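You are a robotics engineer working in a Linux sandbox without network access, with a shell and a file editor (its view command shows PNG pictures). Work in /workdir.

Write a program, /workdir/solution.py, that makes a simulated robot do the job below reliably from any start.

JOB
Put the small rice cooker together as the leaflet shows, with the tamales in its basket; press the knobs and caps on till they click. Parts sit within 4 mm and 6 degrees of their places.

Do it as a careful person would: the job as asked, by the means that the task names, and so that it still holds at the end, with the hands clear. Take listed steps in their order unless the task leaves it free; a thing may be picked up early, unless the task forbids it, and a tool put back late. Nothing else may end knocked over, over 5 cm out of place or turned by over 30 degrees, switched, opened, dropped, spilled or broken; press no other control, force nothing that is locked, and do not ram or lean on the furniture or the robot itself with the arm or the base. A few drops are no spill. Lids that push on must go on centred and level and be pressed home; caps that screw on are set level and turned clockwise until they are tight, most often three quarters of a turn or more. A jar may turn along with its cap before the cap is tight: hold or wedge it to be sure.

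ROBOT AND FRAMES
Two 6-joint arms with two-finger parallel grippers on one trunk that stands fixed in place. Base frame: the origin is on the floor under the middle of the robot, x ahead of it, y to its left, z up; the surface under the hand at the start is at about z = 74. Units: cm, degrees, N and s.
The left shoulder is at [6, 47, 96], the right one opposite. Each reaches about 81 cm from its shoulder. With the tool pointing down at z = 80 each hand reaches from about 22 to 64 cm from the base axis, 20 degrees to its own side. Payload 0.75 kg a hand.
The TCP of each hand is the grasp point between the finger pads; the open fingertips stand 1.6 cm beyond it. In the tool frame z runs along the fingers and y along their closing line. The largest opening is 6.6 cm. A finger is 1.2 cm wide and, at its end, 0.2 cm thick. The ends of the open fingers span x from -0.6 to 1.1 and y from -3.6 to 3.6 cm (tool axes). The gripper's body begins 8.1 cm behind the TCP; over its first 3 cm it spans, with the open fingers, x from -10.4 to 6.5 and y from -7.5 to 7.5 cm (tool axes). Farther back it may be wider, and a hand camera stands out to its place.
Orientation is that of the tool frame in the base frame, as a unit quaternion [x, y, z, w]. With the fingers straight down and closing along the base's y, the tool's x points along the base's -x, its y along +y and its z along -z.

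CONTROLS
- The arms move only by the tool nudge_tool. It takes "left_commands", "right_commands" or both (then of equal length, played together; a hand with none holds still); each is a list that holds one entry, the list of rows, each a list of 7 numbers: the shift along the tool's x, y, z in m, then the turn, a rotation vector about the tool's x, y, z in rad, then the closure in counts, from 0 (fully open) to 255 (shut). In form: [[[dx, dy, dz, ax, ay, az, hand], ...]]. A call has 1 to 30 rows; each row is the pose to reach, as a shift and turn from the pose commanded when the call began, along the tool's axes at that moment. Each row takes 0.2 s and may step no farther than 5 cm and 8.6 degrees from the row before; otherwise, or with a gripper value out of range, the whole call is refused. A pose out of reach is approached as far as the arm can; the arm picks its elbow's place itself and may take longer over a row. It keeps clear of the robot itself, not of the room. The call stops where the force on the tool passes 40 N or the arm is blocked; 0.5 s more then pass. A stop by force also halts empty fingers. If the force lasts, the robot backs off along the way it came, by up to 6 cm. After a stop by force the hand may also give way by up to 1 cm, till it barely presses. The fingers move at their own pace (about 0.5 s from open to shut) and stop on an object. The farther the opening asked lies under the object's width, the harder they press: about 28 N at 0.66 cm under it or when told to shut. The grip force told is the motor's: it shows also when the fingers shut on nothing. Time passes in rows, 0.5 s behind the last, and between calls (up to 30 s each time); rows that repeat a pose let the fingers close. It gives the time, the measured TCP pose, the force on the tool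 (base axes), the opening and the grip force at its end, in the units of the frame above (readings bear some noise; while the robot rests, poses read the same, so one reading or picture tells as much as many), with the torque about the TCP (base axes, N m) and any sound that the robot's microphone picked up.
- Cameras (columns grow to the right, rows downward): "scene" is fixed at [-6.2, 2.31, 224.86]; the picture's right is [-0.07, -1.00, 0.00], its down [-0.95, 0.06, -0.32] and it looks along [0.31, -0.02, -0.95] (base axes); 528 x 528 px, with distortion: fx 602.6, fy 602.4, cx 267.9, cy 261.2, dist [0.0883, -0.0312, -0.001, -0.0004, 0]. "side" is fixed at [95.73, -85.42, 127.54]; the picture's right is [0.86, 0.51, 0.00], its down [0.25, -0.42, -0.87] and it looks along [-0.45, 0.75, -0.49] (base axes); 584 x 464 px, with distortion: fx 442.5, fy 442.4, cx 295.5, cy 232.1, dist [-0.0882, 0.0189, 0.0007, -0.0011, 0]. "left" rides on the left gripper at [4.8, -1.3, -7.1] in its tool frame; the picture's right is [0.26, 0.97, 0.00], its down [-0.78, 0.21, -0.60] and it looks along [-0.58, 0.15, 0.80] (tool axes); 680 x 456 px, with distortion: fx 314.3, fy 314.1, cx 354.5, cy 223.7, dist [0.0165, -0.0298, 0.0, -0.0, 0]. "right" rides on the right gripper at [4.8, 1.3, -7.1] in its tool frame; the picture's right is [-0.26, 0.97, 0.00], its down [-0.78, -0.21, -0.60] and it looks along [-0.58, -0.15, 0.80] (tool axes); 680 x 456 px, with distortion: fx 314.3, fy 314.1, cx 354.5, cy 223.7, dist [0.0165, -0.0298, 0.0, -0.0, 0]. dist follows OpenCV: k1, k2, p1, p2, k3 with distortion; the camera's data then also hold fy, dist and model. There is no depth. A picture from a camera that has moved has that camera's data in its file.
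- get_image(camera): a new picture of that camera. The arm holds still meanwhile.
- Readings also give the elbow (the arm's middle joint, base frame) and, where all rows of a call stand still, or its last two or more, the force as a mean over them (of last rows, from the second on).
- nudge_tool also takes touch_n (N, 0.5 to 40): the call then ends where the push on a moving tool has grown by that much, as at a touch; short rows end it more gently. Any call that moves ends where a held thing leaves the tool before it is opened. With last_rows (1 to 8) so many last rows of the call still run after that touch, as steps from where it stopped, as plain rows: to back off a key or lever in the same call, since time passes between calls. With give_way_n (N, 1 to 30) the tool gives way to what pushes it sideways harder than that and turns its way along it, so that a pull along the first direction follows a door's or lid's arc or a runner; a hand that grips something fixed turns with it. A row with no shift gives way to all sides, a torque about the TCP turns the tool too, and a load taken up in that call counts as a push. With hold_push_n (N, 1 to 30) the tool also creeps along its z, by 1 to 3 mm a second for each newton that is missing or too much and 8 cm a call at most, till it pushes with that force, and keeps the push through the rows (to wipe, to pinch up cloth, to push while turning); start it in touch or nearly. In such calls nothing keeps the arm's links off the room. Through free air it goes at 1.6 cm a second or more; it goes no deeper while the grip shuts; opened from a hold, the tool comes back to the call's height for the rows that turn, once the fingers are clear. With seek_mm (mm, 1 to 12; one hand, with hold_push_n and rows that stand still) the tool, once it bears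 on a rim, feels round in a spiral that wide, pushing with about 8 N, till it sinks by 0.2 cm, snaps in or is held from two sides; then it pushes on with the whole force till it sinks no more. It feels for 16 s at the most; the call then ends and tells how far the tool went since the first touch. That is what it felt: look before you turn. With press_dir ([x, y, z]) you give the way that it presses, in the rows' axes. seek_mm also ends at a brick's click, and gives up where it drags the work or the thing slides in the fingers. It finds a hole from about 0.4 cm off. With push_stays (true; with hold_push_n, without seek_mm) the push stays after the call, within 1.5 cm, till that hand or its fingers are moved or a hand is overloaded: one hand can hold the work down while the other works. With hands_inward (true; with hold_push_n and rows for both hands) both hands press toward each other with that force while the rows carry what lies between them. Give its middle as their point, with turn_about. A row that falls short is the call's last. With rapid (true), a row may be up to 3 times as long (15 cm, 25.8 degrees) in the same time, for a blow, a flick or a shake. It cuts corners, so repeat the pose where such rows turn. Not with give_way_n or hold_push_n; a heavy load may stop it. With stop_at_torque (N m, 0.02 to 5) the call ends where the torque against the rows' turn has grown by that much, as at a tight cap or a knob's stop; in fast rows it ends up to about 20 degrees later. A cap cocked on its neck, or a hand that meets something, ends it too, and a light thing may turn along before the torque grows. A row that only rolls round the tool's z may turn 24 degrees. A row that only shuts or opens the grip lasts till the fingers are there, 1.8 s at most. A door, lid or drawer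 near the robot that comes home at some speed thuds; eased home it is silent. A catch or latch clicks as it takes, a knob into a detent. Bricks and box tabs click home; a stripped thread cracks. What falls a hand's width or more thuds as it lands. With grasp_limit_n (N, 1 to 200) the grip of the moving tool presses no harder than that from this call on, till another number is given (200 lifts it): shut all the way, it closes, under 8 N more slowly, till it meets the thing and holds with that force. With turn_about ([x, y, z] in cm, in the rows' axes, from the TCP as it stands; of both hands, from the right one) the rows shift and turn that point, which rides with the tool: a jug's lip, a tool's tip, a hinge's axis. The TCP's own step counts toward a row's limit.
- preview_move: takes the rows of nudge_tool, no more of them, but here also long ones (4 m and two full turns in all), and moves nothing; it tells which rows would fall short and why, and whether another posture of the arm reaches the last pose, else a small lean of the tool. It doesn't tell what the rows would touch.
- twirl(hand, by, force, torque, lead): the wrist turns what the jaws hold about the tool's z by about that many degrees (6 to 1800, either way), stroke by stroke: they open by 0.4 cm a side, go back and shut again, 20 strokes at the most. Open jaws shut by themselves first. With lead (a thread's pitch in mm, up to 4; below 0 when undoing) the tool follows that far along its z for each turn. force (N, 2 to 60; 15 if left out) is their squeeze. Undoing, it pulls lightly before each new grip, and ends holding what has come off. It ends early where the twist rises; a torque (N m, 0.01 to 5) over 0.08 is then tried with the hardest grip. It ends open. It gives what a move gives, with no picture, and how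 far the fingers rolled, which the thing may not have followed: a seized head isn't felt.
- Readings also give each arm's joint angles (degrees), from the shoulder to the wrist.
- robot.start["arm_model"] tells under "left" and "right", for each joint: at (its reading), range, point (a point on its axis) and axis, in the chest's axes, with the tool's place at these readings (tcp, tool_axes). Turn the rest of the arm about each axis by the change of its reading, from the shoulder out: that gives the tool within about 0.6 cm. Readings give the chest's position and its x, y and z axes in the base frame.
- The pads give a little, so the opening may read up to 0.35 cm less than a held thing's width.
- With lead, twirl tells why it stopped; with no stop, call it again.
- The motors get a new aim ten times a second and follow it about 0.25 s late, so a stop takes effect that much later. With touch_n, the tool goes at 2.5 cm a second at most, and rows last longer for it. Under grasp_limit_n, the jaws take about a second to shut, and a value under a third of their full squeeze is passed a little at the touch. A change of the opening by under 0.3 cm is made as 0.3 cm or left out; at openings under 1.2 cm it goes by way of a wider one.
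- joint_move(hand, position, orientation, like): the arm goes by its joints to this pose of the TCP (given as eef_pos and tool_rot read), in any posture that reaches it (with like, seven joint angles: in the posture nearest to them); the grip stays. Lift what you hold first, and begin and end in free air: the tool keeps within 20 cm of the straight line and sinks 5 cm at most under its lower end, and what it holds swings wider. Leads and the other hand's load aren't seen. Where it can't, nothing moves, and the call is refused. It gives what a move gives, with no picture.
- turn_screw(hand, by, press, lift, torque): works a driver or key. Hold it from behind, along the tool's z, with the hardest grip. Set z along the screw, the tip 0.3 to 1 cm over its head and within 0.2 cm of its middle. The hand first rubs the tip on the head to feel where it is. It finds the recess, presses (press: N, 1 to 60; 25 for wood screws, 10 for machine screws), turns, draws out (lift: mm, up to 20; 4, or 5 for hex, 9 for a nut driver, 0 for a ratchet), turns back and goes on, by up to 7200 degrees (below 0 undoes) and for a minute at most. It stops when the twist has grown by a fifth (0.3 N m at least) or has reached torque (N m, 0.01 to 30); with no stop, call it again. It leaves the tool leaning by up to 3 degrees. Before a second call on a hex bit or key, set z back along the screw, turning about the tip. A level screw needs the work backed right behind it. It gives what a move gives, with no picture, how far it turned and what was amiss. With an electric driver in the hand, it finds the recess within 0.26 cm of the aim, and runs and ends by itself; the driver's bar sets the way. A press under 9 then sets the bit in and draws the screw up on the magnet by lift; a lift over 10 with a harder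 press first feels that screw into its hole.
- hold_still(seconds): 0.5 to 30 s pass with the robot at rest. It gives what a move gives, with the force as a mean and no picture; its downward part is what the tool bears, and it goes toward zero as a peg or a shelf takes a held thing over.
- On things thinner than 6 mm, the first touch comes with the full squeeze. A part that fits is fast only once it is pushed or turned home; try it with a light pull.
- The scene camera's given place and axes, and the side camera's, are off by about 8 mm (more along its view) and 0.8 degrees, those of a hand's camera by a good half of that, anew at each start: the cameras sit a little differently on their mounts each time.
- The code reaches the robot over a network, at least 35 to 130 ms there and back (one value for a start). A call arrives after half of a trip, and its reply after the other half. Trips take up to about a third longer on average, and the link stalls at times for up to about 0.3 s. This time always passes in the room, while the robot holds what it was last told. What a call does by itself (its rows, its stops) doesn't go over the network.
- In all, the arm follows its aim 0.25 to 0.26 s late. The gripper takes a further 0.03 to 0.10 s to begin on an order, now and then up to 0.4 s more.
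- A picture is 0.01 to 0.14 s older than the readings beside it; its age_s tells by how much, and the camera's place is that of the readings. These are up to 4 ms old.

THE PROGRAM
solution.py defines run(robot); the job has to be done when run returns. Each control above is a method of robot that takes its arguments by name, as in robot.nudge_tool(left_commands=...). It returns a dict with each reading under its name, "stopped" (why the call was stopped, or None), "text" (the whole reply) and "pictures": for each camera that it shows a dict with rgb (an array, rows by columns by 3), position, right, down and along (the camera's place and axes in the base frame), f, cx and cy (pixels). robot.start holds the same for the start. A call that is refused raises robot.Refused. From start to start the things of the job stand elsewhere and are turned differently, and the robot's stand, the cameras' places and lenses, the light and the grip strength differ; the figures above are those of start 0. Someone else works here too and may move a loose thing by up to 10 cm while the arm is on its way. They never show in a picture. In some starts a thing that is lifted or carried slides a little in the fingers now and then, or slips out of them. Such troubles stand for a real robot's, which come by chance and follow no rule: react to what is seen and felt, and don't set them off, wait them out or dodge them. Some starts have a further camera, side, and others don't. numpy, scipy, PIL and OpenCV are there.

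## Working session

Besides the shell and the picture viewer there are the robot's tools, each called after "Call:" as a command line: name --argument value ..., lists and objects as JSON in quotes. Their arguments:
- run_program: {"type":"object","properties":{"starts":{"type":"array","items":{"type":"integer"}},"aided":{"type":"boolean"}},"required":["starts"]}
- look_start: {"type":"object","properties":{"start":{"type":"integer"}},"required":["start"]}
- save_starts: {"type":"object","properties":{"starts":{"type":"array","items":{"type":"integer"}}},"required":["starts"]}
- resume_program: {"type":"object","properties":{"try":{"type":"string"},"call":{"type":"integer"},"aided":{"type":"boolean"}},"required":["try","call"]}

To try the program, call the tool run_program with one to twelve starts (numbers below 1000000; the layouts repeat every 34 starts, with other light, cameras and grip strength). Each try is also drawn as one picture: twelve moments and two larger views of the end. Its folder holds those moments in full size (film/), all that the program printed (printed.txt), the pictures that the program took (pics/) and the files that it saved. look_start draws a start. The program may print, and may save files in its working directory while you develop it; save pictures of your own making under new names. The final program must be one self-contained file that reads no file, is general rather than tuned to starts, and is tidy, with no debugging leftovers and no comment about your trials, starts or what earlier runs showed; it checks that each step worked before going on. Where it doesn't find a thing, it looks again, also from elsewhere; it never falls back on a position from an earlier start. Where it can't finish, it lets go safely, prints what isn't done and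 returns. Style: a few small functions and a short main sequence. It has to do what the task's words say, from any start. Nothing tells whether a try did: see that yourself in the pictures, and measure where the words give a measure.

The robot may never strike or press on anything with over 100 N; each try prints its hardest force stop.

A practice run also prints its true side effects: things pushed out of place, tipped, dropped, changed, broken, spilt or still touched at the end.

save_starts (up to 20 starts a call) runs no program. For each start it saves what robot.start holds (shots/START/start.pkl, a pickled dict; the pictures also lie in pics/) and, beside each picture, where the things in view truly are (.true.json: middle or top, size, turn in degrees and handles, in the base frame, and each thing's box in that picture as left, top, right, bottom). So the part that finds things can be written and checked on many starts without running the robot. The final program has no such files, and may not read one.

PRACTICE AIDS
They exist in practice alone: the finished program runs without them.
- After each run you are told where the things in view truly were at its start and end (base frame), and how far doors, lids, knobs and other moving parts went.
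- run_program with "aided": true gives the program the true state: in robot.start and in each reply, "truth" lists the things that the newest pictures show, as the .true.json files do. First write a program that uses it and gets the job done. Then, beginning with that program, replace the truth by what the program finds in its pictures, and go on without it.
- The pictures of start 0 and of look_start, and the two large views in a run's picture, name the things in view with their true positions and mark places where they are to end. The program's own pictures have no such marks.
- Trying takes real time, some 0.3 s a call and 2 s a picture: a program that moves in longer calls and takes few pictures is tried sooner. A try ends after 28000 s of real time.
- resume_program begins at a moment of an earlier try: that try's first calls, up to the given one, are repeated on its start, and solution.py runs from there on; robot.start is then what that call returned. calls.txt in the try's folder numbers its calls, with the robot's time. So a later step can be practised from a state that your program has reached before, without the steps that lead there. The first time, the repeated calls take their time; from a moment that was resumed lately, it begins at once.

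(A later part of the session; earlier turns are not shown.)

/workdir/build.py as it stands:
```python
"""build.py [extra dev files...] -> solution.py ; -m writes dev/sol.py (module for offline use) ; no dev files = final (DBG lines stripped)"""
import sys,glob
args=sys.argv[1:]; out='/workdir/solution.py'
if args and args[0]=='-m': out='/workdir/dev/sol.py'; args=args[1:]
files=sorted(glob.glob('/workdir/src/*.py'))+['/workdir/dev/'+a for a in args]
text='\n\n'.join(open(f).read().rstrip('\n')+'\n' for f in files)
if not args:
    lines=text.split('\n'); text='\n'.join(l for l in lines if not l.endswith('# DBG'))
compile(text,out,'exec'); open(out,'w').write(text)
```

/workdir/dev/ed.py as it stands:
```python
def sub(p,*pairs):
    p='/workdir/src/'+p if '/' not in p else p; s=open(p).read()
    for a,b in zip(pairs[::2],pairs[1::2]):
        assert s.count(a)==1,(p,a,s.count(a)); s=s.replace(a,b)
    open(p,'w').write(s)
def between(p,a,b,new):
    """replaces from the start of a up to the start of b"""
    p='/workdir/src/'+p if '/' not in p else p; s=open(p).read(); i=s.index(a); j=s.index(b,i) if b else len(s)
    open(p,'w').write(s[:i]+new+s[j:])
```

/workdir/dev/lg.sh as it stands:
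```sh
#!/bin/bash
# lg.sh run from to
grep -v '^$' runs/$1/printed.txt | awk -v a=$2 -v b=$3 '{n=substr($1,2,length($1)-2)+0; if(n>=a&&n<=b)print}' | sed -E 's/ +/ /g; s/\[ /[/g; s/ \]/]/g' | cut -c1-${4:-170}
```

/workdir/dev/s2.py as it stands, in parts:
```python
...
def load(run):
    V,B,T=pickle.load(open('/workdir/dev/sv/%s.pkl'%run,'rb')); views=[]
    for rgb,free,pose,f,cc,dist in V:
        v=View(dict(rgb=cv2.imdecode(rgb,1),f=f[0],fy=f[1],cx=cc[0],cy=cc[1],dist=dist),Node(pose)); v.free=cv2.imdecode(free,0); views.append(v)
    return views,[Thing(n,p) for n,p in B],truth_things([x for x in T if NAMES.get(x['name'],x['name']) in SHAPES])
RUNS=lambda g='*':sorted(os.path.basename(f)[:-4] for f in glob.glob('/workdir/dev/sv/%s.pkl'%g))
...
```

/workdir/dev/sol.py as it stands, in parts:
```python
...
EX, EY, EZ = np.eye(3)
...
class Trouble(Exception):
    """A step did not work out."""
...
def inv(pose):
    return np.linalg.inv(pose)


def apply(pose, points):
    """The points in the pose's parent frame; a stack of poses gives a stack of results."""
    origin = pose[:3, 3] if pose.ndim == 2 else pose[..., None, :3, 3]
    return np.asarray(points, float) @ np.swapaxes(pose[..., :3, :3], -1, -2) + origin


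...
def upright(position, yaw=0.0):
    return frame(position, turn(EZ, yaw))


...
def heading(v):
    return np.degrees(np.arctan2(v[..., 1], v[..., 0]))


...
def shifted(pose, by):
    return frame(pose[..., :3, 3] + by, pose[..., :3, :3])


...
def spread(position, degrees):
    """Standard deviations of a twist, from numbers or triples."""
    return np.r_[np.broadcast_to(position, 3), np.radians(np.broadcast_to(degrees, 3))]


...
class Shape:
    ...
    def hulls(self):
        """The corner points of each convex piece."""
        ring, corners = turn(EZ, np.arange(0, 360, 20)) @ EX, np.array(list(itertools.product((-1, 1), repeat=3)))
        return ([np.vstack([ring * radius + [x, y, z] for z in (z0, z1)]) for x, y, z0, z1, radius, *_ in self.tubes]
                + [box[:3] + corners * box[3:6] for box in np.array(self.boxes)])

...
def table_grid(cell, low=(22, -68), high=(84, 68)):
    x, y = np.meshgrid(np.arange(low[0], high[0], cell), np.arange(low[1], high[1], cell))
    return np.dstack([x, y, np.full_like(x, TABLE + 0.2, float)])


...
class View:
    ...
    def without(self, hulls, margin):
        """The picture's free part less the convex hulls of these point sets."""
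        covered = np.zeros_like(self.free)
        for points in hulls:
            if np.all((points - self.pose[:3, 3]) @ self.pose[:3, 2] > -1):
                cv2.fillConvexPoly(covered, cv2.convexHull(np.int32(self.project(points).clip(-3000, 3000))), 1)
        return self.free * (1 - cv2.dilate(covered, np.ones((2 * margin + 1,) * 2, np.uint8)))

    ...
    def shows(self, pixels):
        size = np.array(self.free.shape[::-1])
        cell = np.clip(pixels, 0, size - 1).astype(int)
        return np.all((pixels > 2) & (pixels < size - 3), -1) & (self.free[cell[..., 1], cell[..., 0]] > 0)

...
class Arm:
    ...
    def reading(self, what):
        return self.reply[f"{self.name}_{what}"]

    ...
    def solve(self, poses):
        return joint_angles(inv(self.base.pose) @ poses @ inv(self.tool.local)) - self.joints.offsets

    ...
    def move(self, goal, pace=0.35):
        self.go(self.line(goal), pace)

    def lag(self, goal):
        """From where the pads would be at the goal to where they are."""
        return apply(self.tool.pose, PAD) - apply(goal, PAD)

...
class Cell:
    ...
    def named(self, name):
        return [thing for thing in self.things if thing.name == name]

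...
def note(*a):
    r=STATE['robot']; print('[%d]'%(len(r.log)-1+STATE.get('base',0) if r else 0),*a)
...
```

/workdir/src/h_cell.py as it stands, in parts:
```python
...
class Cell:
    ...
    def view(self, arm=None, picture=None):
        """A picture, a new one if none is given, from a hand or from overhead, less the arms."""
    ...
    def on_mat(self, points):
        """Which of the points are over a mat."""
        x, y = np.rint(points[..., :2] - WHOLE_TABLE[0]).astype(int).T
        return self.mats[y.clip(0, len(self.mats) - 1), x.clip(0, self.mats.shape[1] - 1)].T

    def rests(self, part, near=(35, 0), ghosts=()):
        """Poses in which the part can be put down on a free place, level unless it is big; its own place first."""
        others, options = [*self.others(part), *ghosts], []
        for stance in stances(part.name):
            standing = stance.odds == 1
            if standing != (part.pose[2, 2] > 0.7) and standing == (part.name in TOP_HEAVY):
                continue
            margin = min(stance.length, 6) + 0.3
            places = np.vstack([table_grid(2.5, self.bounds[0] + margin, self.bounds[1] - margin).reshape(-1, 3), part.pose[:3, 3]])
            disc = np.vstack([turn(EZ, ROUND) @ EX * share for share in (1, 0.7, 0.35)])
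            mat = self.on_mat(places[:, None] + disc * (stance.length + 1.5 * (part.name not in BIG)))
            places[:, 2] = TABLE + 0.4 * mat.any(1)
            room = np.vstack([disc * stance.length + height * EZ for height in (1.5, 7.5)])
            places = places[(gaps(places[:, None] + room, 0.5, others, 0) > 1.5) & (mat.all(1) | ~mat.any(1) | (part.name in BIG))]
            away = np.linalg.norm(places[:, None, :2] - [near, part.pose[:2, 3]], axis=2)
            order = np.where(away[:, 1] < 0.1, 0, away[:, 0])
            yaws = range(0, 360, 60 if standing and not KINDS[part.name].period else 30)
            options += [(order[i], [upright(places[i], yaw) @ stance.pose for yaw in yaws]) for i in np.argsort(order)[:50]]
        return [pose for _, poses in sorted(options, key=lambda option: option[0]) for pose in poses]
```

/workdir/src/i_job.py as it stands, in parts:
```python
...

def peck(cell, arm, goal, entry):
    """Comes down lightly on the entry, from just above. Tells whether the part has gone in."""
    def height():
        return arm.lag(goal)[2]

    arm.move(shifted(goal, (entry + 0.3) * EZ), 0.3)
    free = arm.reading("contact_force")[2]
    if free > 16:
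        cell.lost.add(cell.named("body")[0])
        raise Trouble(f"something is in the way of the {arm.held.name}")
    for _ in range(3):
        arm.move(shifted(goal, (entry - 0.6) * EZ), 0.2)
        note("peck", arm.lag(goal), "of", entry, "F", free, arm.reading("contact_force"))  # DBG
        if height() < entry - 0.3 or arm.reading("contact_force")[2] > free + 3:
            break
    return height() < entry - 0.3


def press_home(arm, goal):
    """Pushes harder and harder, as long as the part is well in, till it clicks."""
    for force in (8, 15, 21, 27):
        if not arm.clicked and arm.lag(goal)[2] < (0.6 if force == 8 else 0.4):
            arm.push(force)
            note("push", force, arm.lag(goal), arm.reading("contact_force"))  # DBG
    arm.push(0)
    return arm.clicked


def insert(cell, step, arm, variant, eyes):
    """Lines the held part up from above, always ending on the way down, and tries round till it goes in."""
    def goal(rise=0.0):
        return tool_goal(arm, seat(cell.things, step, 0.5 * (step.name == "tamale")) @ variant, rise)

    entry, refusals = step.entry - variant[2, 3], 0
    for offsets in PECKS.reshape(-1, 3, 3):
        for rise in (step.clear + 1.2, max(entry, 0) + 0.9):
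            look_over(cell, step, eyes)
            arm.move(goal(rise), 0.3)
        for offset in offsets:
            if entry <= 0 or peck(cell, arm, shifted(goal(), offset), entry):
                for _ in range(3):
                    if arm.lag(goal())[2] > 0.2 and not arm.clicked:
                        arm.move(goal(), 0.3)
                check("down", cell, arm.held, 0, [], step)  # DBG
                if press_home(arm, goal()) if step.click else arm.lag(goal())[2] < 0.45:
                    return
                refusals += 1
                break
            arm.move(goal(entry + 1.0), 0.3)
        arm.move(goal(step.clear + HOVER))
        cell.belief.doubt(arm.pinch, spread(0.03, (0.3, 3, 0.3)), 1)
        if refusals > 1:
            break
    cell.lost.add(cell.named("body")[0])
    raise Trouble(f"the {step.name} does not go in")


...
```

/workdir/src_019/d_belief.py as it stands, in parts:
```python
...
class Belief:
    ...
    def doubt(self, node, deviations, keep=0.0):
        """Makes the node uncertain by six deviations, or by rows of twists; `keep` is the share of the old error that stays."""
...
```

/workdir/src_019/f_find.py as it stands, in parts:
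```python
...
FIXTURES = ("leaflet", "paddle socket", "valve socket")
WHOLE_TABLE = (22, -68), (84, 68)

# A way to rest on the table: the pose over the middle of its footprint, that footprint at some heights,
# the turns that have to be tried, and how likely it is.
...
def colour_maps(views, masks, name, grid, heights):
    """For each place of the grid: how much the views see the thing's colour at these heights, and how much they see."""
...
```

```bash
cd /workdir; sed -n 75,191p src/f_find.py; ls dev/*.pkl dev/cache* 2>/dev/null | head; cat dev/r2.py; cat dev/s2.py
```

```text
    inner, outer = (cv2.filter2D(maps, -1, np.float32(zone / zone.sum()))
                    for zone in ((outside < 0) & (outside > -wall), (outside > 0.3) & (outside < 1.4)))
    return inner[..., 0] / (inner[..., 1] + 0.02) - 0.8 * outer[..., 0] / (outer[..., 1] + 0.005)


def coloured_places(name, stance, views, masks, area):
    """The places whose colours look most like the thing."""
    cell = 0.6 if name in BIG else 0.35
    grid = table_grid(cell, *area)
    maps = colour_maps(views, masks, name, grid, stance.heights)
    yaws = np.arange(0, 180, 10 if oblong(stance) else 180)
    scores = np.array([contrast(maps, stance, yaw, cell, 1.5 if name == "body" else 99) for yaw in yaws])
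    best = scores.max(0)
    for _ in range(3 if name in BIG else 10):
        spot = np.unravel_index(best.argmax(), best.shape)
        if best[spot] > max(0.03, 0.25 * scores.max()):
            for reverse in (0, 180) if oblong(stance) and stance.odds < 1 else (0,):
                yield upright(grid[spot], yaws[scores[:, spot[0], spot[1]].argmax()] + reverse)
        best[np.linalg.norm(grid - grid[spot], axis=2) < max(3, stance.length)] = 0


class Guess:
    """A thing put on trial at some place, with the views that show that place best."""

    def __init__(self, name, stance, place, views, others):
        self.stance, self.anchor, self.large = stance, Node(place), name in BIG or name == "leaflet"
        self.thing, middle = Thing(name, stance.pose, self.anchor), place[:3, 3] + EZ * stance.heights[0] / 2
        self.views = sorted((view for view in views if view.shows(view.project(middle))),
                            key=lambda view: np.linalg.norm(view.pose[:3, 3] - middle) / view.focal[0])[:5]
        self.others = [other for other in others if np.linalg.norm(other.pose[:3, 3] - middle) < 25]
        self.score = self.slide(3.5 if self.large else 2.1, 21)

    def slide(self, reach, count):
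        """Moves along the table to where the edges fit best, and tells how much speaks for that place."""
        steps = np.linspace(-reach, reach, count)
        slides = np.dstack([*np.meshgrid(steps, steps), np.zeros((count, count))]).reshape(-1, 3)
        score = np.zeros(len(slides))
        for view in self.views:
            points, pixels, normals, weight = (column[::2] for column in view.outline(self.thing, self.others))
            if len(points):
                rates = np.stack([view.project(points + d) - pixels for d in np.eye(3)], 1)
                coarse = self.large and np.abs(rates[0]).max() > 5
                score += weight @ (view.edginess(pixels[:, None] + slides @ rates, normals, coarse)[0] - 0.2)
        score = cv2.GaussianBlur(score.reshape(count, count), (0, 0), 0.7)
        self.anchor.local = shifted(self.anchor.local, slides[score.argmax()])
        return score.max()

    def settle(self, reaches):
        belief = Belief()
        belief.doubt(self.anchor, spread((0.6, 0.6, 0.2), looseness(self.thing.name) / (1 if len(self.views) > 1 else 3)))
        seen = self.views, [self.thing], self.others
        belief.fit(*seen, reaches, 0.0 if self.large else belief.grope(*seen))

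    def refine(self):
        self.settle((7, 4) if self.large else (4,))
        place, turns = self.anchor.local, []
        for yaw in [0] if oblong(self.stance) or self.thing.name == "leaflet" else self.stance.yaws:
            self.anchor.local = place @ upright((0, 0, 0), yaw)
            turns.append((self.slide(0, 1) if self.large else self.slide(1, 11), self.anchor.local))
        self.anchor.local = max(turns, key=lambda option: option[0])[1]
        self.settle((5, 3, 2))
        middle = apply(self.thing.pose, [[0, 0, min(KINDS[self.thing.name].height / 2, 3)]])
        apart = all(other.shape.distance(apply(inv(other.pose), middle))[0] > 0 for other in self.others)
        seen = self.views, self.thing, self.others
        self.score = apart * self.stance.odds * agreement(*seen) - max(0.25 - tint(*seen), 0)
        return self


def agreement(views, thing, others):
    """The share of the thing's outline that lies on edges, over the views; little outline counts for less."""
    shares, amounts = np.array([view.support(thing, others) for view in views] + [(0, 8)]).T
    return shares @ amounts / amounts.sum()


def tint(views, thing, others):
    """How much of the thing's colour lies just inside its outline."""
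    inside = []
    for view in views:
        points, pixels, normals, weight = view.outline(thing, others)
        depth = np.maximum(0.4 * view.focal[0] / np.linalg.norm(points - view.pose[:3, 3], axis=1), 2.5)
        if np.any(weight == 1):
            inside.extend(likeness(sample(view.colours, (pixels - depth[:, None] * normals)[weight == 1]), thing.name))
    return np.mean(inside) if inside else 0.0


def looseness(name):
    """How far a thing may tilt (degrees) where it lies on the edge of a mat, and how far it may be turned."""
    return np.array([1, 1, 0]) * min(6, 9 / KINDS[name].length) + [0, 0, 10]


def find(name, views, others, area=WHOLE_TABLE, everywhere=False):
    """The best guess for a thing that is none of the others, and its score. Goes by colour, or tries everywhere."""
    masks = [view.without([apply(other.pose, hull) for other in others for hull in other.shape.hulls()], 2)
             for view in views]
    best, score = None, 0.0
    for stance in stances(name):
        if everywhere:
            spots = table_grid(7 if name in BIG or name == "leaflet" else 4, *area).reshape(-1, 3)
            places = [upright(spot, yaw) for spot in spots for yaw in (stance.yaws if name == "leaflet" else [0])]
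        else:
            places = coloured_places(name, stance, views, masks, area)
        guesses = sorted((Guess(name, stance, place, views, others) for place in places), key=lambda guess: -guess.score)
        for guess in guesses[:4]:
            if guess.views and score < 0.52 and guess.refine().score > score:
                best, score = Thing(name, guess.thing.pose), guess.score
        if score >= 0.52 or everywhere:
            break
    return best, score


def find_mats(views, things):
    """A map, in cm, of where no bare wood is; what the things hide is taken to be like its surroundings."""
    masks = [view.without([apply(t.pose, hull) for t in things for hull in t.shape.hulls()], 2) for view in views]
    maps = colour_maps(views, masks, "table", table_grid(1), [0])
    maps /= maps[..., 1:] + 0.005
    maps = cv2.GaussianBlur(maps, (0, 0), 0.7) + 0.05 * cv2.GaussianBlur(maps, (0, 0), 5)
    return maps[..., 0] < 0.35 * maps[..., 1]
dev/cal_36.pkl
dev/cal_40.pkl
dev/cal_44.pkl
dev/cal_48.pkl
dev/cal_59.pkl
dev/cal_61.pkl
dev/cal_66.pkl
dev/cal_68.pkl
dev/hid.pkl
dev/mounts.pkl
"""replays from a checkpoint with the logged replies: r2.py run ck ; hooks can be set"""
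from p5 import *
def replay(run,ck,until=10**9,hook=None):
    log=load_log('/workdir/runs/%s/log.pkl'%run); r=Replay(log); r.i=int(ck); r.log=log[:r.i+1]; sol.STATE['robot']=r
    c=restore('/workdir/runs/%s/ck_%s.pkl'%(run,ck),r)[0]; sol.STATE['base']=0; sol.checkpoint=lambda *a:None
    return c,r,log
def truth_at(log,k):
    T={}
    for n,kk,o,t in log[:k+1]:
        now={}
        for x in o.get('truth') or []: now.setdefault(x['name'],[]).append(x)
        T.update(now)
    return truth_things([x for v in T.values() for x in v if NAMES.get(x['name'],x['name']) in SHAPES])
"""replays surveys and caches the calibrated views: s2.py runglob"""
from r2 import *
import os
class Done(Exception): pass
def cache(run):
    out='/workdir/dev/sv/%s.pkl'%run
    if os.path.exists(out): return
    log=load_log('/workdir/runs/%s/log.pkl'%run); r=Replay(log); sol.STATE['robot']=r; sol.note=lambda *a:None
    c=Cell(r); D=c.discover; got={}
    def disc(name,views,*a,**k):
        if name=='leaflet': got['v']=views; raise Done
        return D(name,views,*a,**k)
    c.discover=disc
    try: c.survey()
    except Done: pass
    V=[(cv2.imencode('.png',v.rgb)[1],cv2.imencode('.png',v.free)[1],v.pose,v.focal,v.centre,v.dist) for v in got['v']]
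    T=[]
    for n,k,o,t in log[:r.i+1]:
        for x in o.get('truth') or []:
            if not any(y['name']==x['name'] and np.linalg.norm(np.subtract(x['centre'],y['centre']))<1 for y in T): T.append(x)
    pickle.dump((V,[(t.name,t.pose) for t in c.things],T),open(out,'wb')); print(run,r.i,len(T),flush=True)
def load(run):
    V,B,T=pickle.load(open('/workdir/dev/sv/%s.pkl'%run,'rb')); views=[]
    for rgb,free,pose,f,cc,dist in V:
        v=View(dict(rgb=cv2.imdecode(rgb,1),f=f[0],fy=f[1],cx=cc[0],cy=cc[1],dist=dist),Node(pose)); v.free=cv2.imdecode(free,0); views.append(v)
    return views,[Thing(n,p) for n,p in B],truth_things([x for x in T if NAMES.get(x['name'],x['name']) in SHAPES])
RUNS=lambda g='*':sorted(os.path.basename(f)[:-4] for f in glob.glob('/workdir/dev/sv/%s.pkl'%g))
if __name__=='__main__':
    os.makedirs('/workdir/dev/sv',exist_ok=True)
    for g in sys.argv[1:]:
        for d in sorted(glob.glob('/workdir/runs/'+g)):
            try: cache(os.path.basename(d))
            except Exception as e: print(d,'failed',repr(e))
```

```bash
cd /workdir; cat src/a_geometry.py | sed -n 1,80p; grep -n "def table_grid" -A6 src/*.py; grep -n "on_mat\|\.mats" src/*.py dev/p*.py; ls dev/sv | wc -l
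```

```text
"""Assembles the small rice cooker. Units are cm, degrees and N; poses are 4 x 4 matrices."""
import contextlib
import functools
import itertools
from collections import Counter, namedtuple

import cv2
import numpy as np
from scipy.sparse.csgraph import dijkstra
from scipy.spatial.transform import Rotation

# ---------------------------------------------------------------- geometry

EX, EY, EZ = np.eye(3)
TABLE = 74.0


class Trouble(Exception):
    """A step did not work out."""


def unit(v):
    return v / np.maximum(np.linalg.norm(v, axis=-1, keepdims=True), 1e-9)


def frame(position=(0, 0, 0), rotation=np.eye(3)):
    pose = np.zeros(np.broadcast_shapes(np.shape(position)[:-1], np.shape(rotation)[:-2]) + (4, 4))
    pose[..., :3, :3], pose[..., :3, 3], pose[..., 3, 3] = rotation, position, 1
    return pose


def inv(pose):
    return np.linalg.inv(pose)


def apply(pose, points):
    """The points in the pose's parent frame; a stack of poses gives a stack of results."""
    origin = pose[:3, 3] if pose.ndim == 2 else pose[..., None, :3, 3]
    return np.asarray(points, float) @ np.swapaxes(pose[..., :3, :3], -1, -2) + origin


def turn(axis, degrees):
    """Rotation matrices about a unit axis."""
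    a = np.radians(degrees)[..., None, None]
    cross = np.cross(np.eye(3), axis)
    return np.eye(3) + np.sin(a) * cross + (1 - np.cos(a)) * (cross @ cross)


def upright(position, yaw=0.0):
    return frame(position, turn(EZ, yaw))


def angle(a, b):
    return np.degrees(np.arccos(np.clip(np.sum(unit(a) * unit(b), -1), -1, 1)))


def heading(v):
    return np.degrees(np.arctan2(v[..., 1], v[..., 0]))


def wrap(degrees, period=360):
    return (degrees + period / 2) % period - period / 2


def shifted(pose, by):
    return frame(pose[..., :3, 3] + by, pose[..., :3, :3])


def twisted(pose, twist):
    """The pose after a shift and a turn (rad) about its own origin, both in its parent's axes."""
    return frame(pose[:3, 3] + twist[:3], Rotation.from_rotvec(twist[3:]).as_matrix() @ pose[:3, :3])


def twist_between(a, b):
    return np.r_[b[:3, 3] - a[:3, 3], Rotation.from_matrix(b[:3, :3] @ a[:3, :3].T).as_rotvec()]


def spread(position, degrees):
    """Standard deviations of a twist, from numbers or triples."""
    return np.r_[np.broadcast_to(position, 3), np.radians(np.broadcast_to(degrees, 3))]
src/c_vision.py:8:def table_grid(cell, low=(22, -68), high=(84, 68)):
src/c_vision.py-9-    x, y = np.meshgrid(np.arange(low[0], high[0], cell), np.arange(low[1], high[1], cell))
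src/c_vision.py-10-    return np.dstack([x, y, np.full_like(x, TABLE + 0.2, float)])
src/c_vision.py-11-
src/c_vision.py-12-
src/c_vision.py-13-def sample(image, pixels):
src/c_vision.py-14-    flat = np.float32(pixels).reshape(len(pixels), -1, 2)
src/h_cell.py:26:        self.mats = self.bounds = None
src/h_cell.py:164:        self.mats = find_mats(views, self.things)
src/h_cell.py:240:    def on_mat(self, points):
src/h_cell.py:243:        return self.mats[y.clip(0, len(self.mats) - 1), x.clip(0, self.mats.shape[1] - 1)].T
src/h_cell.py:255:            mat = self.on_mat(places[:, None] + disc * (stance.length + 1.5 * (part.name not in BIG)))
src/i_job.py:502:    mats = cell.on_mat(apply(poses, foot)).sum(1)
dev/p13.py:11:cv2.imwrite('/workdir/v/a.png',cv2.resize(np.uint8(c.mats.T[::-1,::-1]*255),None,fx=5,fy=5,interpolation=0))
dev/p3.py:11:            return restore(f,None)[0].mats
dev/p3.py:22:    c.mats=mats_of(i)
22
```

```bash
cd /workdir; cp -r src src_026; python - <<'E'
import sys; sys.path.insert(0,'dev')
from ed import *
between('f_find.py','def find_mats',None,'''def on_mats(mats, points):
    """Which of the points are over one of the mats."""
    return np.any([np.all(np.abs(apply(inv(mat), points)[..., :2]) < MAT, -1) for mat in mats], 0)


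def find_mats(views, things):
    """The poses of the two mats: on either side, the oblong in which the least bare wood shows."""
    masks = [view.without([apply(t.pose, hull) for t in things for hull in t.shape.hulls()], 2) for view in views]
    grid, yaws = table_grid(1), np.arange(-12, 13, 1.5)
    wood, seen = np.moveaxis(colour_maps(views, masks, "table", grid, [0]), 2, 0)
    oblongs = [on_mats([upright((0, 0, 0), yaw)], table_grid(1, (-22, -22), (23, 23))) for yaw in yaws]
    scores = np.array([cv2.filter2D((0.35 * seen - wood) / (seen + 0.005), -1, np.float32(oblong), borderType=cv2.BORDER_CONSTANT)
                       for oblong in oblongs])
    bests = [np.unravel_index(np.argmax(scores * (side * grid[..., 1] > 15)), scores.shape) for side in (1, -1)]
    return [upright(grid[row, column], yaws[i]) for i, row, column in bests]
''')
sub('f_find.py','WHOLE_TABLE = (22, -68), (84, 68)\n','WHOLE_TABLE = (22, -68), (84, 68)\nMAT = (16.5, 15.5)  # half length and half width\n')
between('h_cell.py','    def on_mat(self, points)','    def rests(','')
sub('h_cell.py','self.on_mat(places','on_mats(self.mats, places')
sub('i_job.py','cell.on_mat(apply','on_mats(cell.mats, apply')
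E
python build.py -m rec.py dbg.py; cd dev; cat > q5.py <<'E'
from s2 import *
ims=[]
for run in RUNS()[:22]:
    views,B,T=load(run); things=T
    mats=find_mats(views,things)
    masks = [view.without([apply(t.pose, hull) for t in things for hull in t.shape.hulls()], 2) for view in views]
    g=table_grid(1/3); wood,seen=np.moveaxis(colour_maps(views,masks,'table',g,[0]),2,0)
    im=np.dstack([np.uint8(np.clip(128-300*(0.35*seen-wood)/(seen+.005),0,255))]*3)
    for m in mats: cv2.polylines(im,[np.int32((apply(m,np.array([[1,1,0],[1,-1,0],[-1,-1,0],[-1,1,0]])*[*MAT,0])[:,:2]-WHOLE_TABLE[0])*3)],1,(0,0,255))
    ims.append(im); print(run,[(m[:2,3].tolist(),float(heading(m[:3,0]).round())) for m in mats])
cv2.imwrite('/workdir/v/m.png',np.vstack([np.hstack(ims[:10]),np.hstack(ims[10:20])]))
E
OMP_NUM_THREADS=1 python q5.py
```

```text
012_start0 [([47.0, 30.0], -2.0), ([46.0, -32.0], 4.0)]
012_start1 [([47.0, 29.0], -2.0), ([47.0, -33.0], -2.0)]
012_start18 [([47.0, 39.0], -2.0), ([45.0, -23.0], -2.0)]
012_start5 [([49.0, 29.0], -2.0), ([48.0, -32.0], -2.0)]
012_start8 [([47.0, 33.0], 6.0), ([47.0, -33.0], -2.0)]
012_start9 [([46.0, 30.0], 4.0), ([49.0, -32.0], 3.0)]
013_start11 [([47.0, 29.0], -2.0), ([48.0, -37.0], -2.0)]
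013_start18 [([47.0, 39.0], -2.0), ([45.0, -23.0], -2.0)]
013_start19 [([47.0, 30.0], 4.0), ([50.0, -33.0], 4.0)]
013_start21 [([48.0, 29.0], -2.0), ([47.0, -35.0], -2.0)]
013_start23 [([47.0, 29.0], -2.0), ([49.0, -34.0], -4.0)]
013_start29 [([46.0, 27.0], -3.0), ([47.0, -33.0], -2.0)]
013_start30 [([47.0, 31.0], -2.0), ([48.0, -33.0], -2.0)]
013_start33 [([49.0, 32.0], -2.0), ([47.0, -35.0], -2.0)]
013_start5 [([49.0, 29.0], -2.0), ([48.0, -32.0], -2.0)]
013_start9 [([46.0, 30.0], 4.0), ([49.0, -32.0], 3.0)]
014_start39 [([49.0, 29.0], -2.0), ([48.0, -32.0], -2.0)]
014_start43 [([46.0, 30.0], 4.0), ([49.0, -32.0], 3.0)]
014_start52 [([47.0, 39.0], -2.0), ([45.0, -23.0], -2.0)]
014_start53 [([46.0, 31.0], 3.0), ([50.0, -32.0], 3.0)]
014_start55 [([48.0, 29.0], -2.0), ([48.0, -35.0], -2.0)]
014_start57 [([47.0, 29.0], -2.0), ([50.0, -34.0], -6.0)]
```

View /workdir/v/m.png

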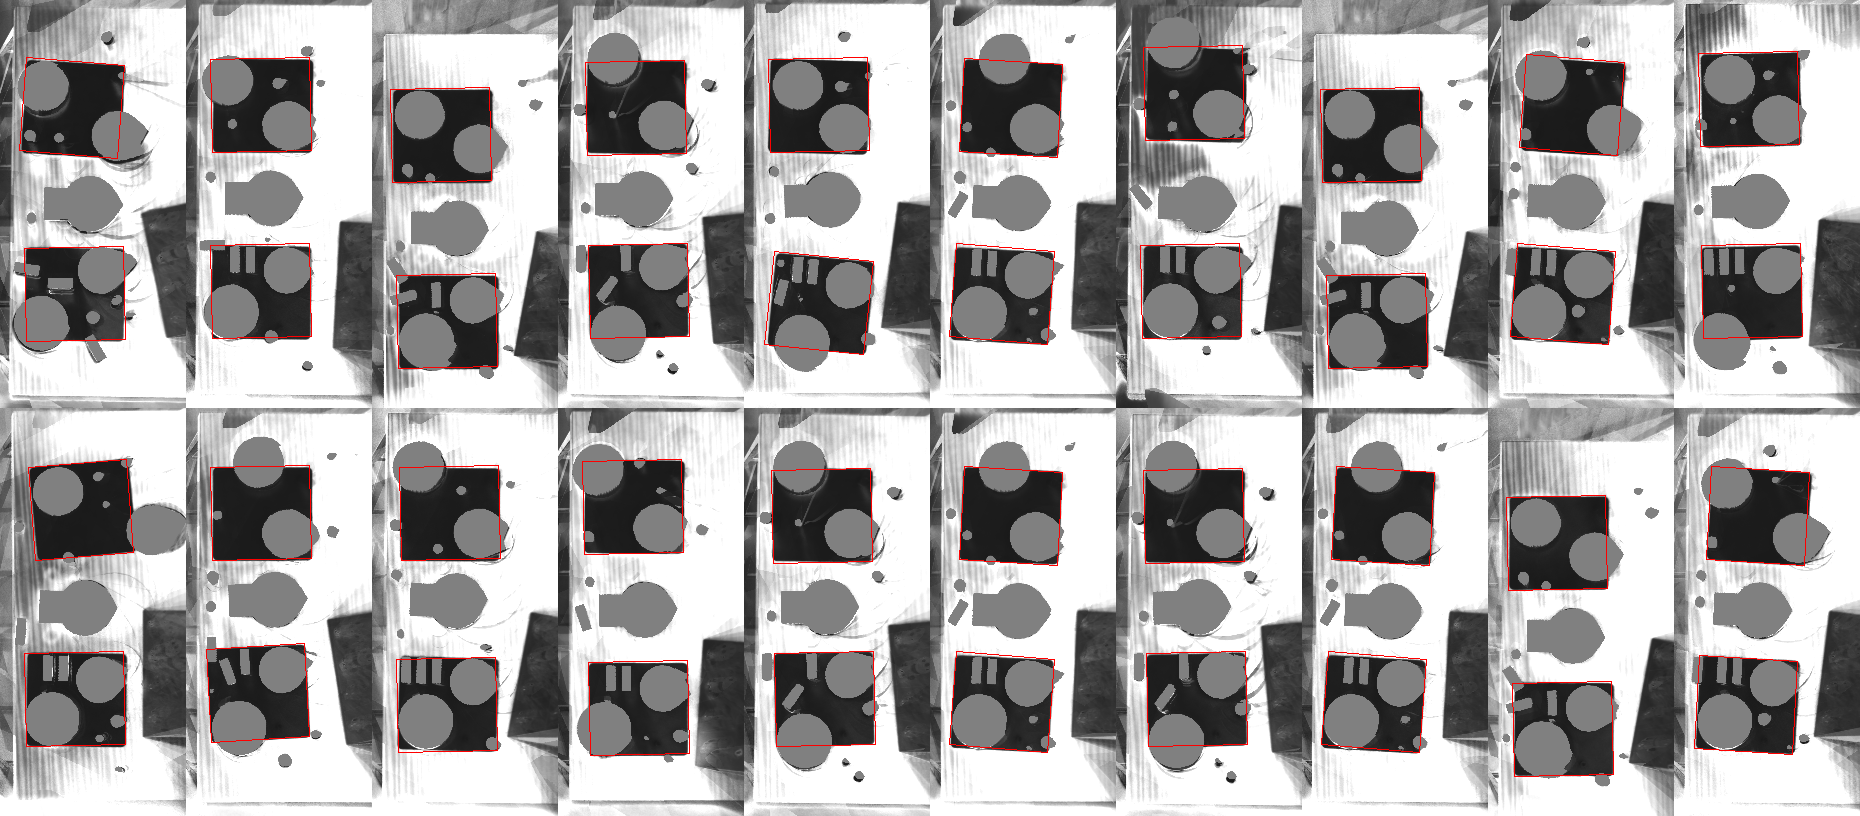

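```bash
cd /workdir; python - <<'E'
import sys; sys.path.insert(0,'dev')
from ed import *
sub('f_find.py','np.arange(-12, 13, 1.5)','range(-12, 13, 2)')
between('i_job.py','def peck(','def press_home','''def peck(cell, arm, goal, entry):
    """Comes down lightly on the entry, from just above. Tells whether the part has gone in; if not, rises again."""
    arm.move(shifted(goal, (entry + 0.3) * EZ), 0.3)
    free, aim, bent = arm.reading("contact_force")[2], shifted(goal, (entry - 0.6) * EZ), 0
    if free > 16:
        cell.lost.add(cell.named("body")[0])
        raise Trouble(f"something is in the way of the {arm.held.name}")
    for _ in range(3):
        arm.move(aim, 0.2)
        note("peck", arm.lag(goal), "of", entry, "F", free, arm.reading("contact_force"))  # DBG
        if arm.lag(aim)[2] < 0.3:
            return True
        bent += arm.solve(aim) - arm.q
        if arm.reading("contact_force")[2] > free + 3:
            break
    arm.arrived = arm.q + bent
    arm.move(shifted(goal, (entry + 0.9) * EZ), 0.3)
    note("risen", arm.lag(goal) - entry * EZ)  # DBG
    return False


''')
sub('i_job.py','''                break
            arm.move(goal(entry + 1.0), 0.3)
''','''                break
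''','''        cell.belief.doubt(arm.pinch, spread(0.03, (0.3, 3, 0.3)), 1)
''','''        cell.belief.doubt(arm.pinch, spread(0.03, (0.3, 3, 0.3)), 1)
        cell.belief.doubt(cell.named("body")[0], spread((0.1, 0.1, 0), (0, 0, 0.7)) * (step.base == "body"), 1)
''')
E
cat src/d_belief.py | sed -n 1,75p; dev/lg.sh 026_start207 335 470 175 | grep -v -E 'cooker body|held'
```

```text
# ---------------------------------------------------------------- what is where, and how surely

class Node:
    """A pose relative to a parent node, or to the base frame."""

    def __init__(self, local, parent=None):
        self.local, self.parent = local, parent

    @property
    def pose(self):
        return self.parent.pose @ self.local if self.parent else self.local

    def rides_on(self, node):
        return self is node or bool(self.parent and self.parent.rides_on(node))

    def motions(self):
        """The twists, in the parent's axes, that go with the node's six unknowns."""
        return np.eye(6)

    def correct(self, step):
        self.local = twisted(self.local, step)


class Thing(Node):
    def __init__(self, name, local, parent=None, shape=None):
        super().__init__(local, parent)
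        self.name, self.shape = name, shape or SHAPES[name]
        self.step, self.placings, self.clicked, self.failures = None, 0, False, []


class Belief:
    """A Kalman filter over nodes, fed by fitting outlines to the edges in pictures."""

    def __init__(self):
        self.slots, self.cov, self.random = {}, np.zeros((0, 0)), np.random.default_rng(0)

    def doubt(self, node, deviations, keep=0.0):
        """Makes the node uncertain by six deviations, or by rows of twists; `keep` is the share of the old error that stays."""
        if node not in self.slots:
            self.slots[node] = slice(len(self.cov), len(self.cov) + 6)
            self.cov = np.pad(self.cov, (0, 6))
        slot = self.slots[node]
        self.cov[slot] *= keep
        self.cov[:, slot] *= keep
        twists = np.diag(deviations) if np.ndim(deviations) == 1 else np.array(deviations)
        self.cov[slot, slot] += twists.T @ twists
        return node

    def save(self):
        return self.cov.copy(), [(node, dict(vars(node))) for node in self.slots]

    def restore(self, saved):
        self.cov = saved[0].copy()
        for node, state in saved[1]:
            vars(node).update(state)

    def correct(self, step):
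        for node, slot in self.slots.items():
            node.correct(step[slot])

    def jacobian(self, node):
        """How the node twists about the base frame's origin for each unknown."""
        result = np.zeros((6, len(self.cov)))
        while node:
            if node in self.slots:
                own = np.kron(np.eye(2), node.parent.pose[:3, :3] if node.parent else np.eye(3)) @ node.motions()
                own[:3] += np.cross(node.pose[:3, 3], own[3:].T).T
                result[:, self.slots[node]] = own
            node = node.parent
        return result

    def pixel_jacobian(self, view, thing, points, normals):
        """How far the thing's points move along the pixel normals for each unknown."""
        pixels = view.project(points)
        slope = np.stack([np.sum((view.project(points + 0.01 * d) - pixels) * normals, 1) for d in np.eye(3)], 1) / 0.01
[336] cooker basket 0.63 157
[336] over tamale 0.00/0.09 off [0.15 0.23 0.53] t0.3 y0.1 | err [0.06 0.02 -0.17] T1 dy-0 z1.8 hand [-0.53 0.03 0.26] [1.2 2. -0.4]
[340] cooker basket 0.63 222
[340] placed tamale 0.72/0.09 off [0.11 0.23 -0.04] t0.1 y0.2 | err [0.02 0.03 -0.13] T0 dy0 z1.2
[340] placed tamale 0.70/0.20 off [-0.04 0.16 -0.04] t0.3 y0.4 | err [0.04 -0.09 -0.15] T0 dy-0 z1.2
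[340] placed tamale 0.67/0.13 off [0.3 0.02 -0.05] t0.4 y0.1 | err [0.03 0.06 -0.13] T0 dy0 z1.2
[340] final tamale 0.64 off [0.11 0.23 -0.02] t0.3 y0.1 | err [0.01 0.02 -0.12] T0 dy0 z1.2
[340] checkpoint 340 t=501
[340] plan tamale left 4.69 True engaged tilt 30.0 lean 0.0 0.4 2.2 roll 0.0
[345] pick tamale 0.71/0.04 | err [0.01 -0.03 -0.17] T0 dy0
[348] pick tamale 0.71/0.01 | err [0.02 -0.03 -0.17] T0 dy0
[349] grip 2.69 4.2 [0.1 0.19 -0.18] [-16.7, 11.1, 0.6]
[354] cooker basket 0.65 165
[354] over tamale 0.00/0.08 off [0.16 0.33 0.58] t0.4 y0.5 | err [0.16 0.02 -0.22] T0 dy1 z1.9 hand [0.01 0.03 0.09] [0.3 -0.1 0.3]
[358] cooker basket 0.64 164
[358] over tamale 0.00/0.08 off [0.07 -0. 0.42] t0.3 y0.2 | err [0.08 -0.01 -0.18] T0 dy0 z1.7 hand [0.03 0.02 0.01] [0.4 0.2 0.1]
[362] cooker basket 0.66 223
[362] placed tamale 0.71/0.11 off [0.04 0.02 -0.02] t0.1 y0.1 | err [0.04 0. -0.12] T0 dy-0 z1.2
[362] placed tamale 0.71/0.22 off [-0. 0.15 -0.02] t0.3 y0.7 | err [0.08 -0.1 -0.15] T0 dy-1 z1.2
[362] placed tamale 0.66/0.15 off [0.34 0.02 -0.05] t0.4 y0.1 | err [0.07 0.05 -0.13] T0 dy0 z1.2
[362] final tamale 0.50 off [0.03 0.01 -0.01] t0.3 y0.1 | err [0.03 0. -0.11] T0 dy-0 z1.2
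[362] checkpoint 362 t=530
[362] TROUBLE no arm can take the tamale to its place
[368] rolls [0.63 0.62 0.64 0.61 0.63 0.45 0.61 0.61 0.25 0.45 0.3 0.62 0.26 0.43 0.23 0.21 0.06 0.31 0.31 0.4 0.25 0.26 0.16 0.28]
[368] inspect tamale 0.66/0.15 | err [0.03 -0.04 -0.19] T0 dy-1
[368] checkpoint 368 t=537
[368] plan inner lid right 0.3 True tilt 50.0 lean 0.0 0.0 -0.1 roll 0.0
[373] pick inner lid 0.54/0.10 | err [0.12 0.16 -0.04] T0
[375] pick inner lid 0.59/0.07 | err [0.11 0.13 -0.04] T0
[376] grip 1.54 23.2 [-0.07 -0.04 -0.06] [3.4, 4.4, 3.9]
[383] cooker basket 0.64 152
[383] over inner lid 0.00/0.15 off [0.09 0.24 3.61] t0.3 y0.0 | err [0. -0.02 -0.01] T0 z7.8 hand [0.02 0.02 -0.01] [0.1 0.1 -0.1]
[386] cooker basket 0.64 137
[386] over inner lid 0.00/0.22 off [-0.11 0.08 2.21] t0.8 y0.0 | err [0.02 -0.11 -0.01] T1 z6.3 hand [0.01 0.02 0.] [0.1 0.2 -0.1]
[389] peck [0.08 0.02 0.15] of 0.7 F 0.4 [2.4, 1.3, 1.9]
[389] down inner lid 0.00 off [-0.01 0.1 0.15] t0.5 y0.0 hand [0.01 0.02 0.] [0.1 0.2 -0.1]
[391] cooker basket 0.57 102
[391] over inner lid 0.00/0.21 off [0.03 0.17 0.14] t0.4 y0.0 | err [0.03 0.02 0.02] T1 z4.3 hand [0.01 0.01 -0.01] [0. 0.2 -0.]
[397] cooker basket 0.62 96
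[397] placed inner lid 0.58/0.45 off [-0.03 0.13 0.11] t0.6 y0.0 | err [-0.03 0.01 0.09] T0 z4.3
[397] final inner lid 0.41 off [-0.04 0.16 0.03] t0.4 y0.0 | err [-0.04 0.04 0.01] T0 z4.3
[397] checkpoint 397 t=587
[397] plan outer lid left 0.36 True tilt 40.0 lean 0.0 0.0 -0.3 roll 0.0
[402] pick outer lid 0.73/0.45 | err [-0.12 -0.21 -0.85] T0 dy1
[405] pick outer lid 0.67/0.29 | err [-0.13 -0.23 -0.86] T0 dy1
[406] grip 3.36 23.3 [-0.01 0.03 -0.08] [-5.5, -0.3, 4.5]
[413] cooker inner lid 0.47 110
[413] over outer lid 0.00/0.35 off [0.1 0.31 7.06] t0.5 y0.3 | err [-0.08 0.05 -0.84] T1 dy0 z7.1 hand [-0.01 -0.01 0.05] [0.5 -0.4 0.1]
[416] cooker inner lid 0.57 74
[416] over outer lid 0.00/0.36 off [0.13 0.16 5.13] t0.4 y0.1 | err [-0.16 0.12 -0.87] T0 dy0 z5.3 hand [0. -0.01 0.05] [0.6 -0.4 0.3]
[419] peck [-0.04 -0.02 1.69] of 2.0 F -0.7 [2.0, -1.0, 2.5]
[420] down outer lid 0.00 off [0.07 -0.02 -0.02] t0.3 y0.2 hand [0. -0.01 0.05] [0.6 -0.4 0.3]
[422] cooker inner lid 0.46 60
[422] over outer lid 0.00/0.33 off [0.1 0.07 0.02] t0.2 y0.2 | err [0.01 0.06 -0.78] T0 dy-0 z0.2 hand [0.02 -0.03 0.05] [0.8 -0.4 0.5]
[428] cooker inner lid 0.28 62
[428] TROUBLE the inner lid is not where it was
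[432] rolls [0.69 0.69 0.69 0.4 0.41 0.4 0.41 0.41 0.42 0.39 0.38 0.38 0.41 0.38 0.4 0.39 0.4 0.4 0.4 0.4 0.4 0.38 0.38 0.38 0.39 0.35 0.36 0.37 0.35 0.35 0.34 0.34 0.34]
[432] inspect body 0.69/0.42 | err [0. 0. 0.] T0 dy0
[434] inspect inner lid 0.32/0.13 | err [-0.48 -1.21 1.9] T0
[436] rolls [0.58 0.57 0.56 0.57 0.44 0.44 0.43 0.46 0.45 0.44 0.44 0.44 0.44 0.44 0.43 0.42 0.42 0.4 0.4 0.41 0.41 0.4 0.42 0.38 0.38 0.39 0.4 0.39 0.36 0.36 0.36]
[436] inspect outer lid 0.61/0.49 | err [-0.05 -0.13 -0.9] T0 dy0
[436] checkpoint 436 t=635
[436] plan outer lid left 1.69 True tilt 55.0 lean 0.0 0.0 -0.0 roll 0.0
[442] pick outer lid 0.64/0.20 | err [-0.04 -0.12 -0.9] T0 dy-0
[444] pick outer lid 0.68/0.05 | err [-0.05 -0.12 -0.9] T0 dy-0
[445] grip 3.36 22.9 [0.19 -0.18 -0.07] [-9.4, 11.4, -0.8]
[451] cooker inner lid 0.02 94
[451] TROUBLE the inner lid is not where it was
[465] rolls [0.69 0.68 0.68 0.41 0.4 0.4 0.42 0.42 0.42 0.4 0.38 0.39 0.41 0.37 0.4 0.4 0.4 0.4 0.41 0.4 0.4 0.39 0.38 0.38 0.35 0.35 0.35 0.37 0.36 0.36 0.36 0.34 0.34]
[465] inspect body 0.71/0.44 | err [0. 0. 0.] T0 dy0
[467] inspect inner lid 0.53/0.43 | err [-0.12 -0.15 0.03] T0
[467] checkpoint 467 t=705
[467] plan outer lid left 1.03 True tilt 55.0 lean 0.0 0.0 -0.6 roll 0.0
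```

```bash
cd /workdir; cat runs/02[346]_*/printed.txt | grep -E '^\[[0-9]+\] cooker' | python -c "
import sys,collections,numpy as np
D=collections.defaultdict(list)
for l in sys.stdin:
    w=l.split(); D[' '.join(w[2:-2])].append((float(w[-2]),float(w[-1])))
for k,v in D.items():
    v=np.array(v)
    for a,b in ((0,30),(30,60),(60,80),(80,120),(120,200),(200,999)):
        s=v[(v[:,1]>a)&(v[:,1]<=b),0]
        if len(s): print(k.ljust(14),a,b,len(s),np.sort(s)[:6],np.median(s))
"; dev/lg.sh 026_start208 520 552 175 | grep -v -E 'held'
```

```text
body           0 30 13 [0.29 0.31 0.32 0.33 0.34 0.37] 0.37
body           30 60 7 [0.51 0.52 0.54 0.56 0.56 0.59] 0.56
body           60 80 9 [0.54 0.56 0.56 0.59 0.6  0.6 ] 0.6
body           80 120 32 [0.3  0.42 0.44 0.5  0.5  0.51] 0.555
body           120 200 146 [0.26 0.31 0.33 0.47 0.47 0.47] 0.575
body           200 999 1147 [0.45 0.47 0.49 0.49 0.5  0.5 ] 0.68
pot            30 60 48 [0.42 0.53 0.54 0.54 0.56 0.57] 0.62
basket         60 80 13 [0.51 0.54 0.62 0.63 0.66 0.68] 0.68
basket         80 120 35 [0.48 0.51 0.53 0.54 0.56 0.57] 0.62
basket         120 200 350 [0.47 0.53 0.54 0.54 0.55 0.58] 0.66
basket         200 999 284 [0.55 0.56 0.56 0.57 0.57 0.57] 0.65
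inner lid      0 30 2 [0.26 0.37] 0.315
inner lid      30 60 33 [0.33 0.4  0.4  0.4  0.41 0.41] 0.45
inner lid      60 80 50 [0.28 0.29 0.31 0.35 0.35 0.36] 0.48
inner lid      80 120 24 [0.02 0.42 0.43 0.43 0.45 0.47] 0.47
inner lid      120 200 5 [0.43 0.48 0.5  0.5  0.51] 0.5
outer lid      0 30 6 [0.47 0.49 0.53 0.54 0.55 0.62] 0.535
outer lid      30 60 59 [0.41 0.44 0.46 0.47 0.49 0.5 ] 0.63
outer lid      60 80 36 [0.51 0.55 0.55 0.55 0.55 0.58] 0.64
outer lid      80 120 98 [0.49 0.5  0.5  0.54 0.54 0.55] 0.65
outer lid      120 200 99 [0.52 0.54 0.55 0.56 0.56 0.56] 0.69
outer lid      200 999 8 [0.66 0.66 0.66 0.69 0.69 0.69] 0.69
paddle holder  0 30 7 [0.36 0.53 0.56 0.59 0.61 0.63] 0.59
paddle holder  30 60 16 [0.52 0.54 0.55 0.57 0.57 0.58] 0.615
paddle holder  60 80 22 [0.51 0.58 0.58 0.6  0.6  0.62] 0.65
paddle holder  80 120 17 [0.5  0.52 0.54 0.54 0.54 0.55] 0.57
[525] cooker body 0.59 297
[525] cooker inner lid 0.43 117
[525] over outer lid 0.00/0.31 off [0.05 0.08 7.] t0.4 y0.2 | err [-0.06 0.01 -0.8] T1 dy-1 z7.1 hand [0.01 -0.01 -0.02] [0.3 -0.4 0.8]
[528] cooker body 0.57 294
[528] cooker inner lid 0.42 86
[528] over outer lid 0.00/0.30 off [0.17 0.08 5.49] t0.2 y0.1 | err [-0.04 0.03 -0.81] T0 dy-1 z5.7 hand [0.02 -0.02 -0.03] [0.4 -0.3 0.9]
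[531] peck [-0.02 -0.03 1.62] of 2.0 F -3.2 [3.8, -2.2, 3.2]
[532] down outer lid 0.00 off [0.04 -0.07 0.12] t0.1 y0.0 hand [0.02 -0.02 -0.03] [0.4 -0.3 0.9]
[534] cooker body 0.58 290
[534] cooker inner lid 0.41 60
[534] over outer lid 0.00/0.25 off [0.06 -0.03 0.11] t0.0 y0.1 | err [0.06 0.05 -0.79] T0 dy-1 z0.3 hand [0.02 -0.02 -0.02] [0.4 -0.4 1.]
[538] cooker body 0.6 290
[538] cooker inner lid 0.43 60
[538] over outer lid 0.00/0.27 off [0.04 0.18 0.04] t0.2 y0.1 | err [0.04 0.06 -0.75] T0 dy-1 z0.2 hand [0.03 -0.02 -0.03] [0.5 -0.4 1.1]
[544] cooker body 0.68 291
[544] cooker inner lid 0.29 62
[544] TROUBLE the inner lid is not where it was
[548] rolls [0.62 0.62 0.62 0.38 0.39 0.39 0.35 0.35 0.35 0.38 0.37 0.37 0.36 0.35 0.34 0.37 0.37 0.37 0.36 0.36 0.36 0.36 0.35 0.36 0.33 0.33 0.32 0.32 0.33 0.32 0.31 0.31 0.
[548] inspect body 0.67/0.48 | err [0. 0. 0.] T0 dy0
[550] inspect inner lid 0.40/0.47 | err [-0.09 -0.07 -0.06] T0
[552] rolls [0.54 0.53 0.52 0.32 0.49 0.49 0.32 0.5 0.31 0.31 0.31 0.31 0.31 0.31 0.3 0.3 0.3 0.31 0.31 0.31 0.28 0.29 0.29 0.29 0.3 0.29 0.27 0.27 0.27 0.27 0.26 0.26]
[552] inspect outer lid 0.65/0.40 | err [-0.03 -0.15 -0.89] T0 dy-0
[552] checkpoint 552 t=880
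[552] plan float valve left 0.26 True tilt 30.0 lean 0.0 0.0 0.0 roll 0.0
```

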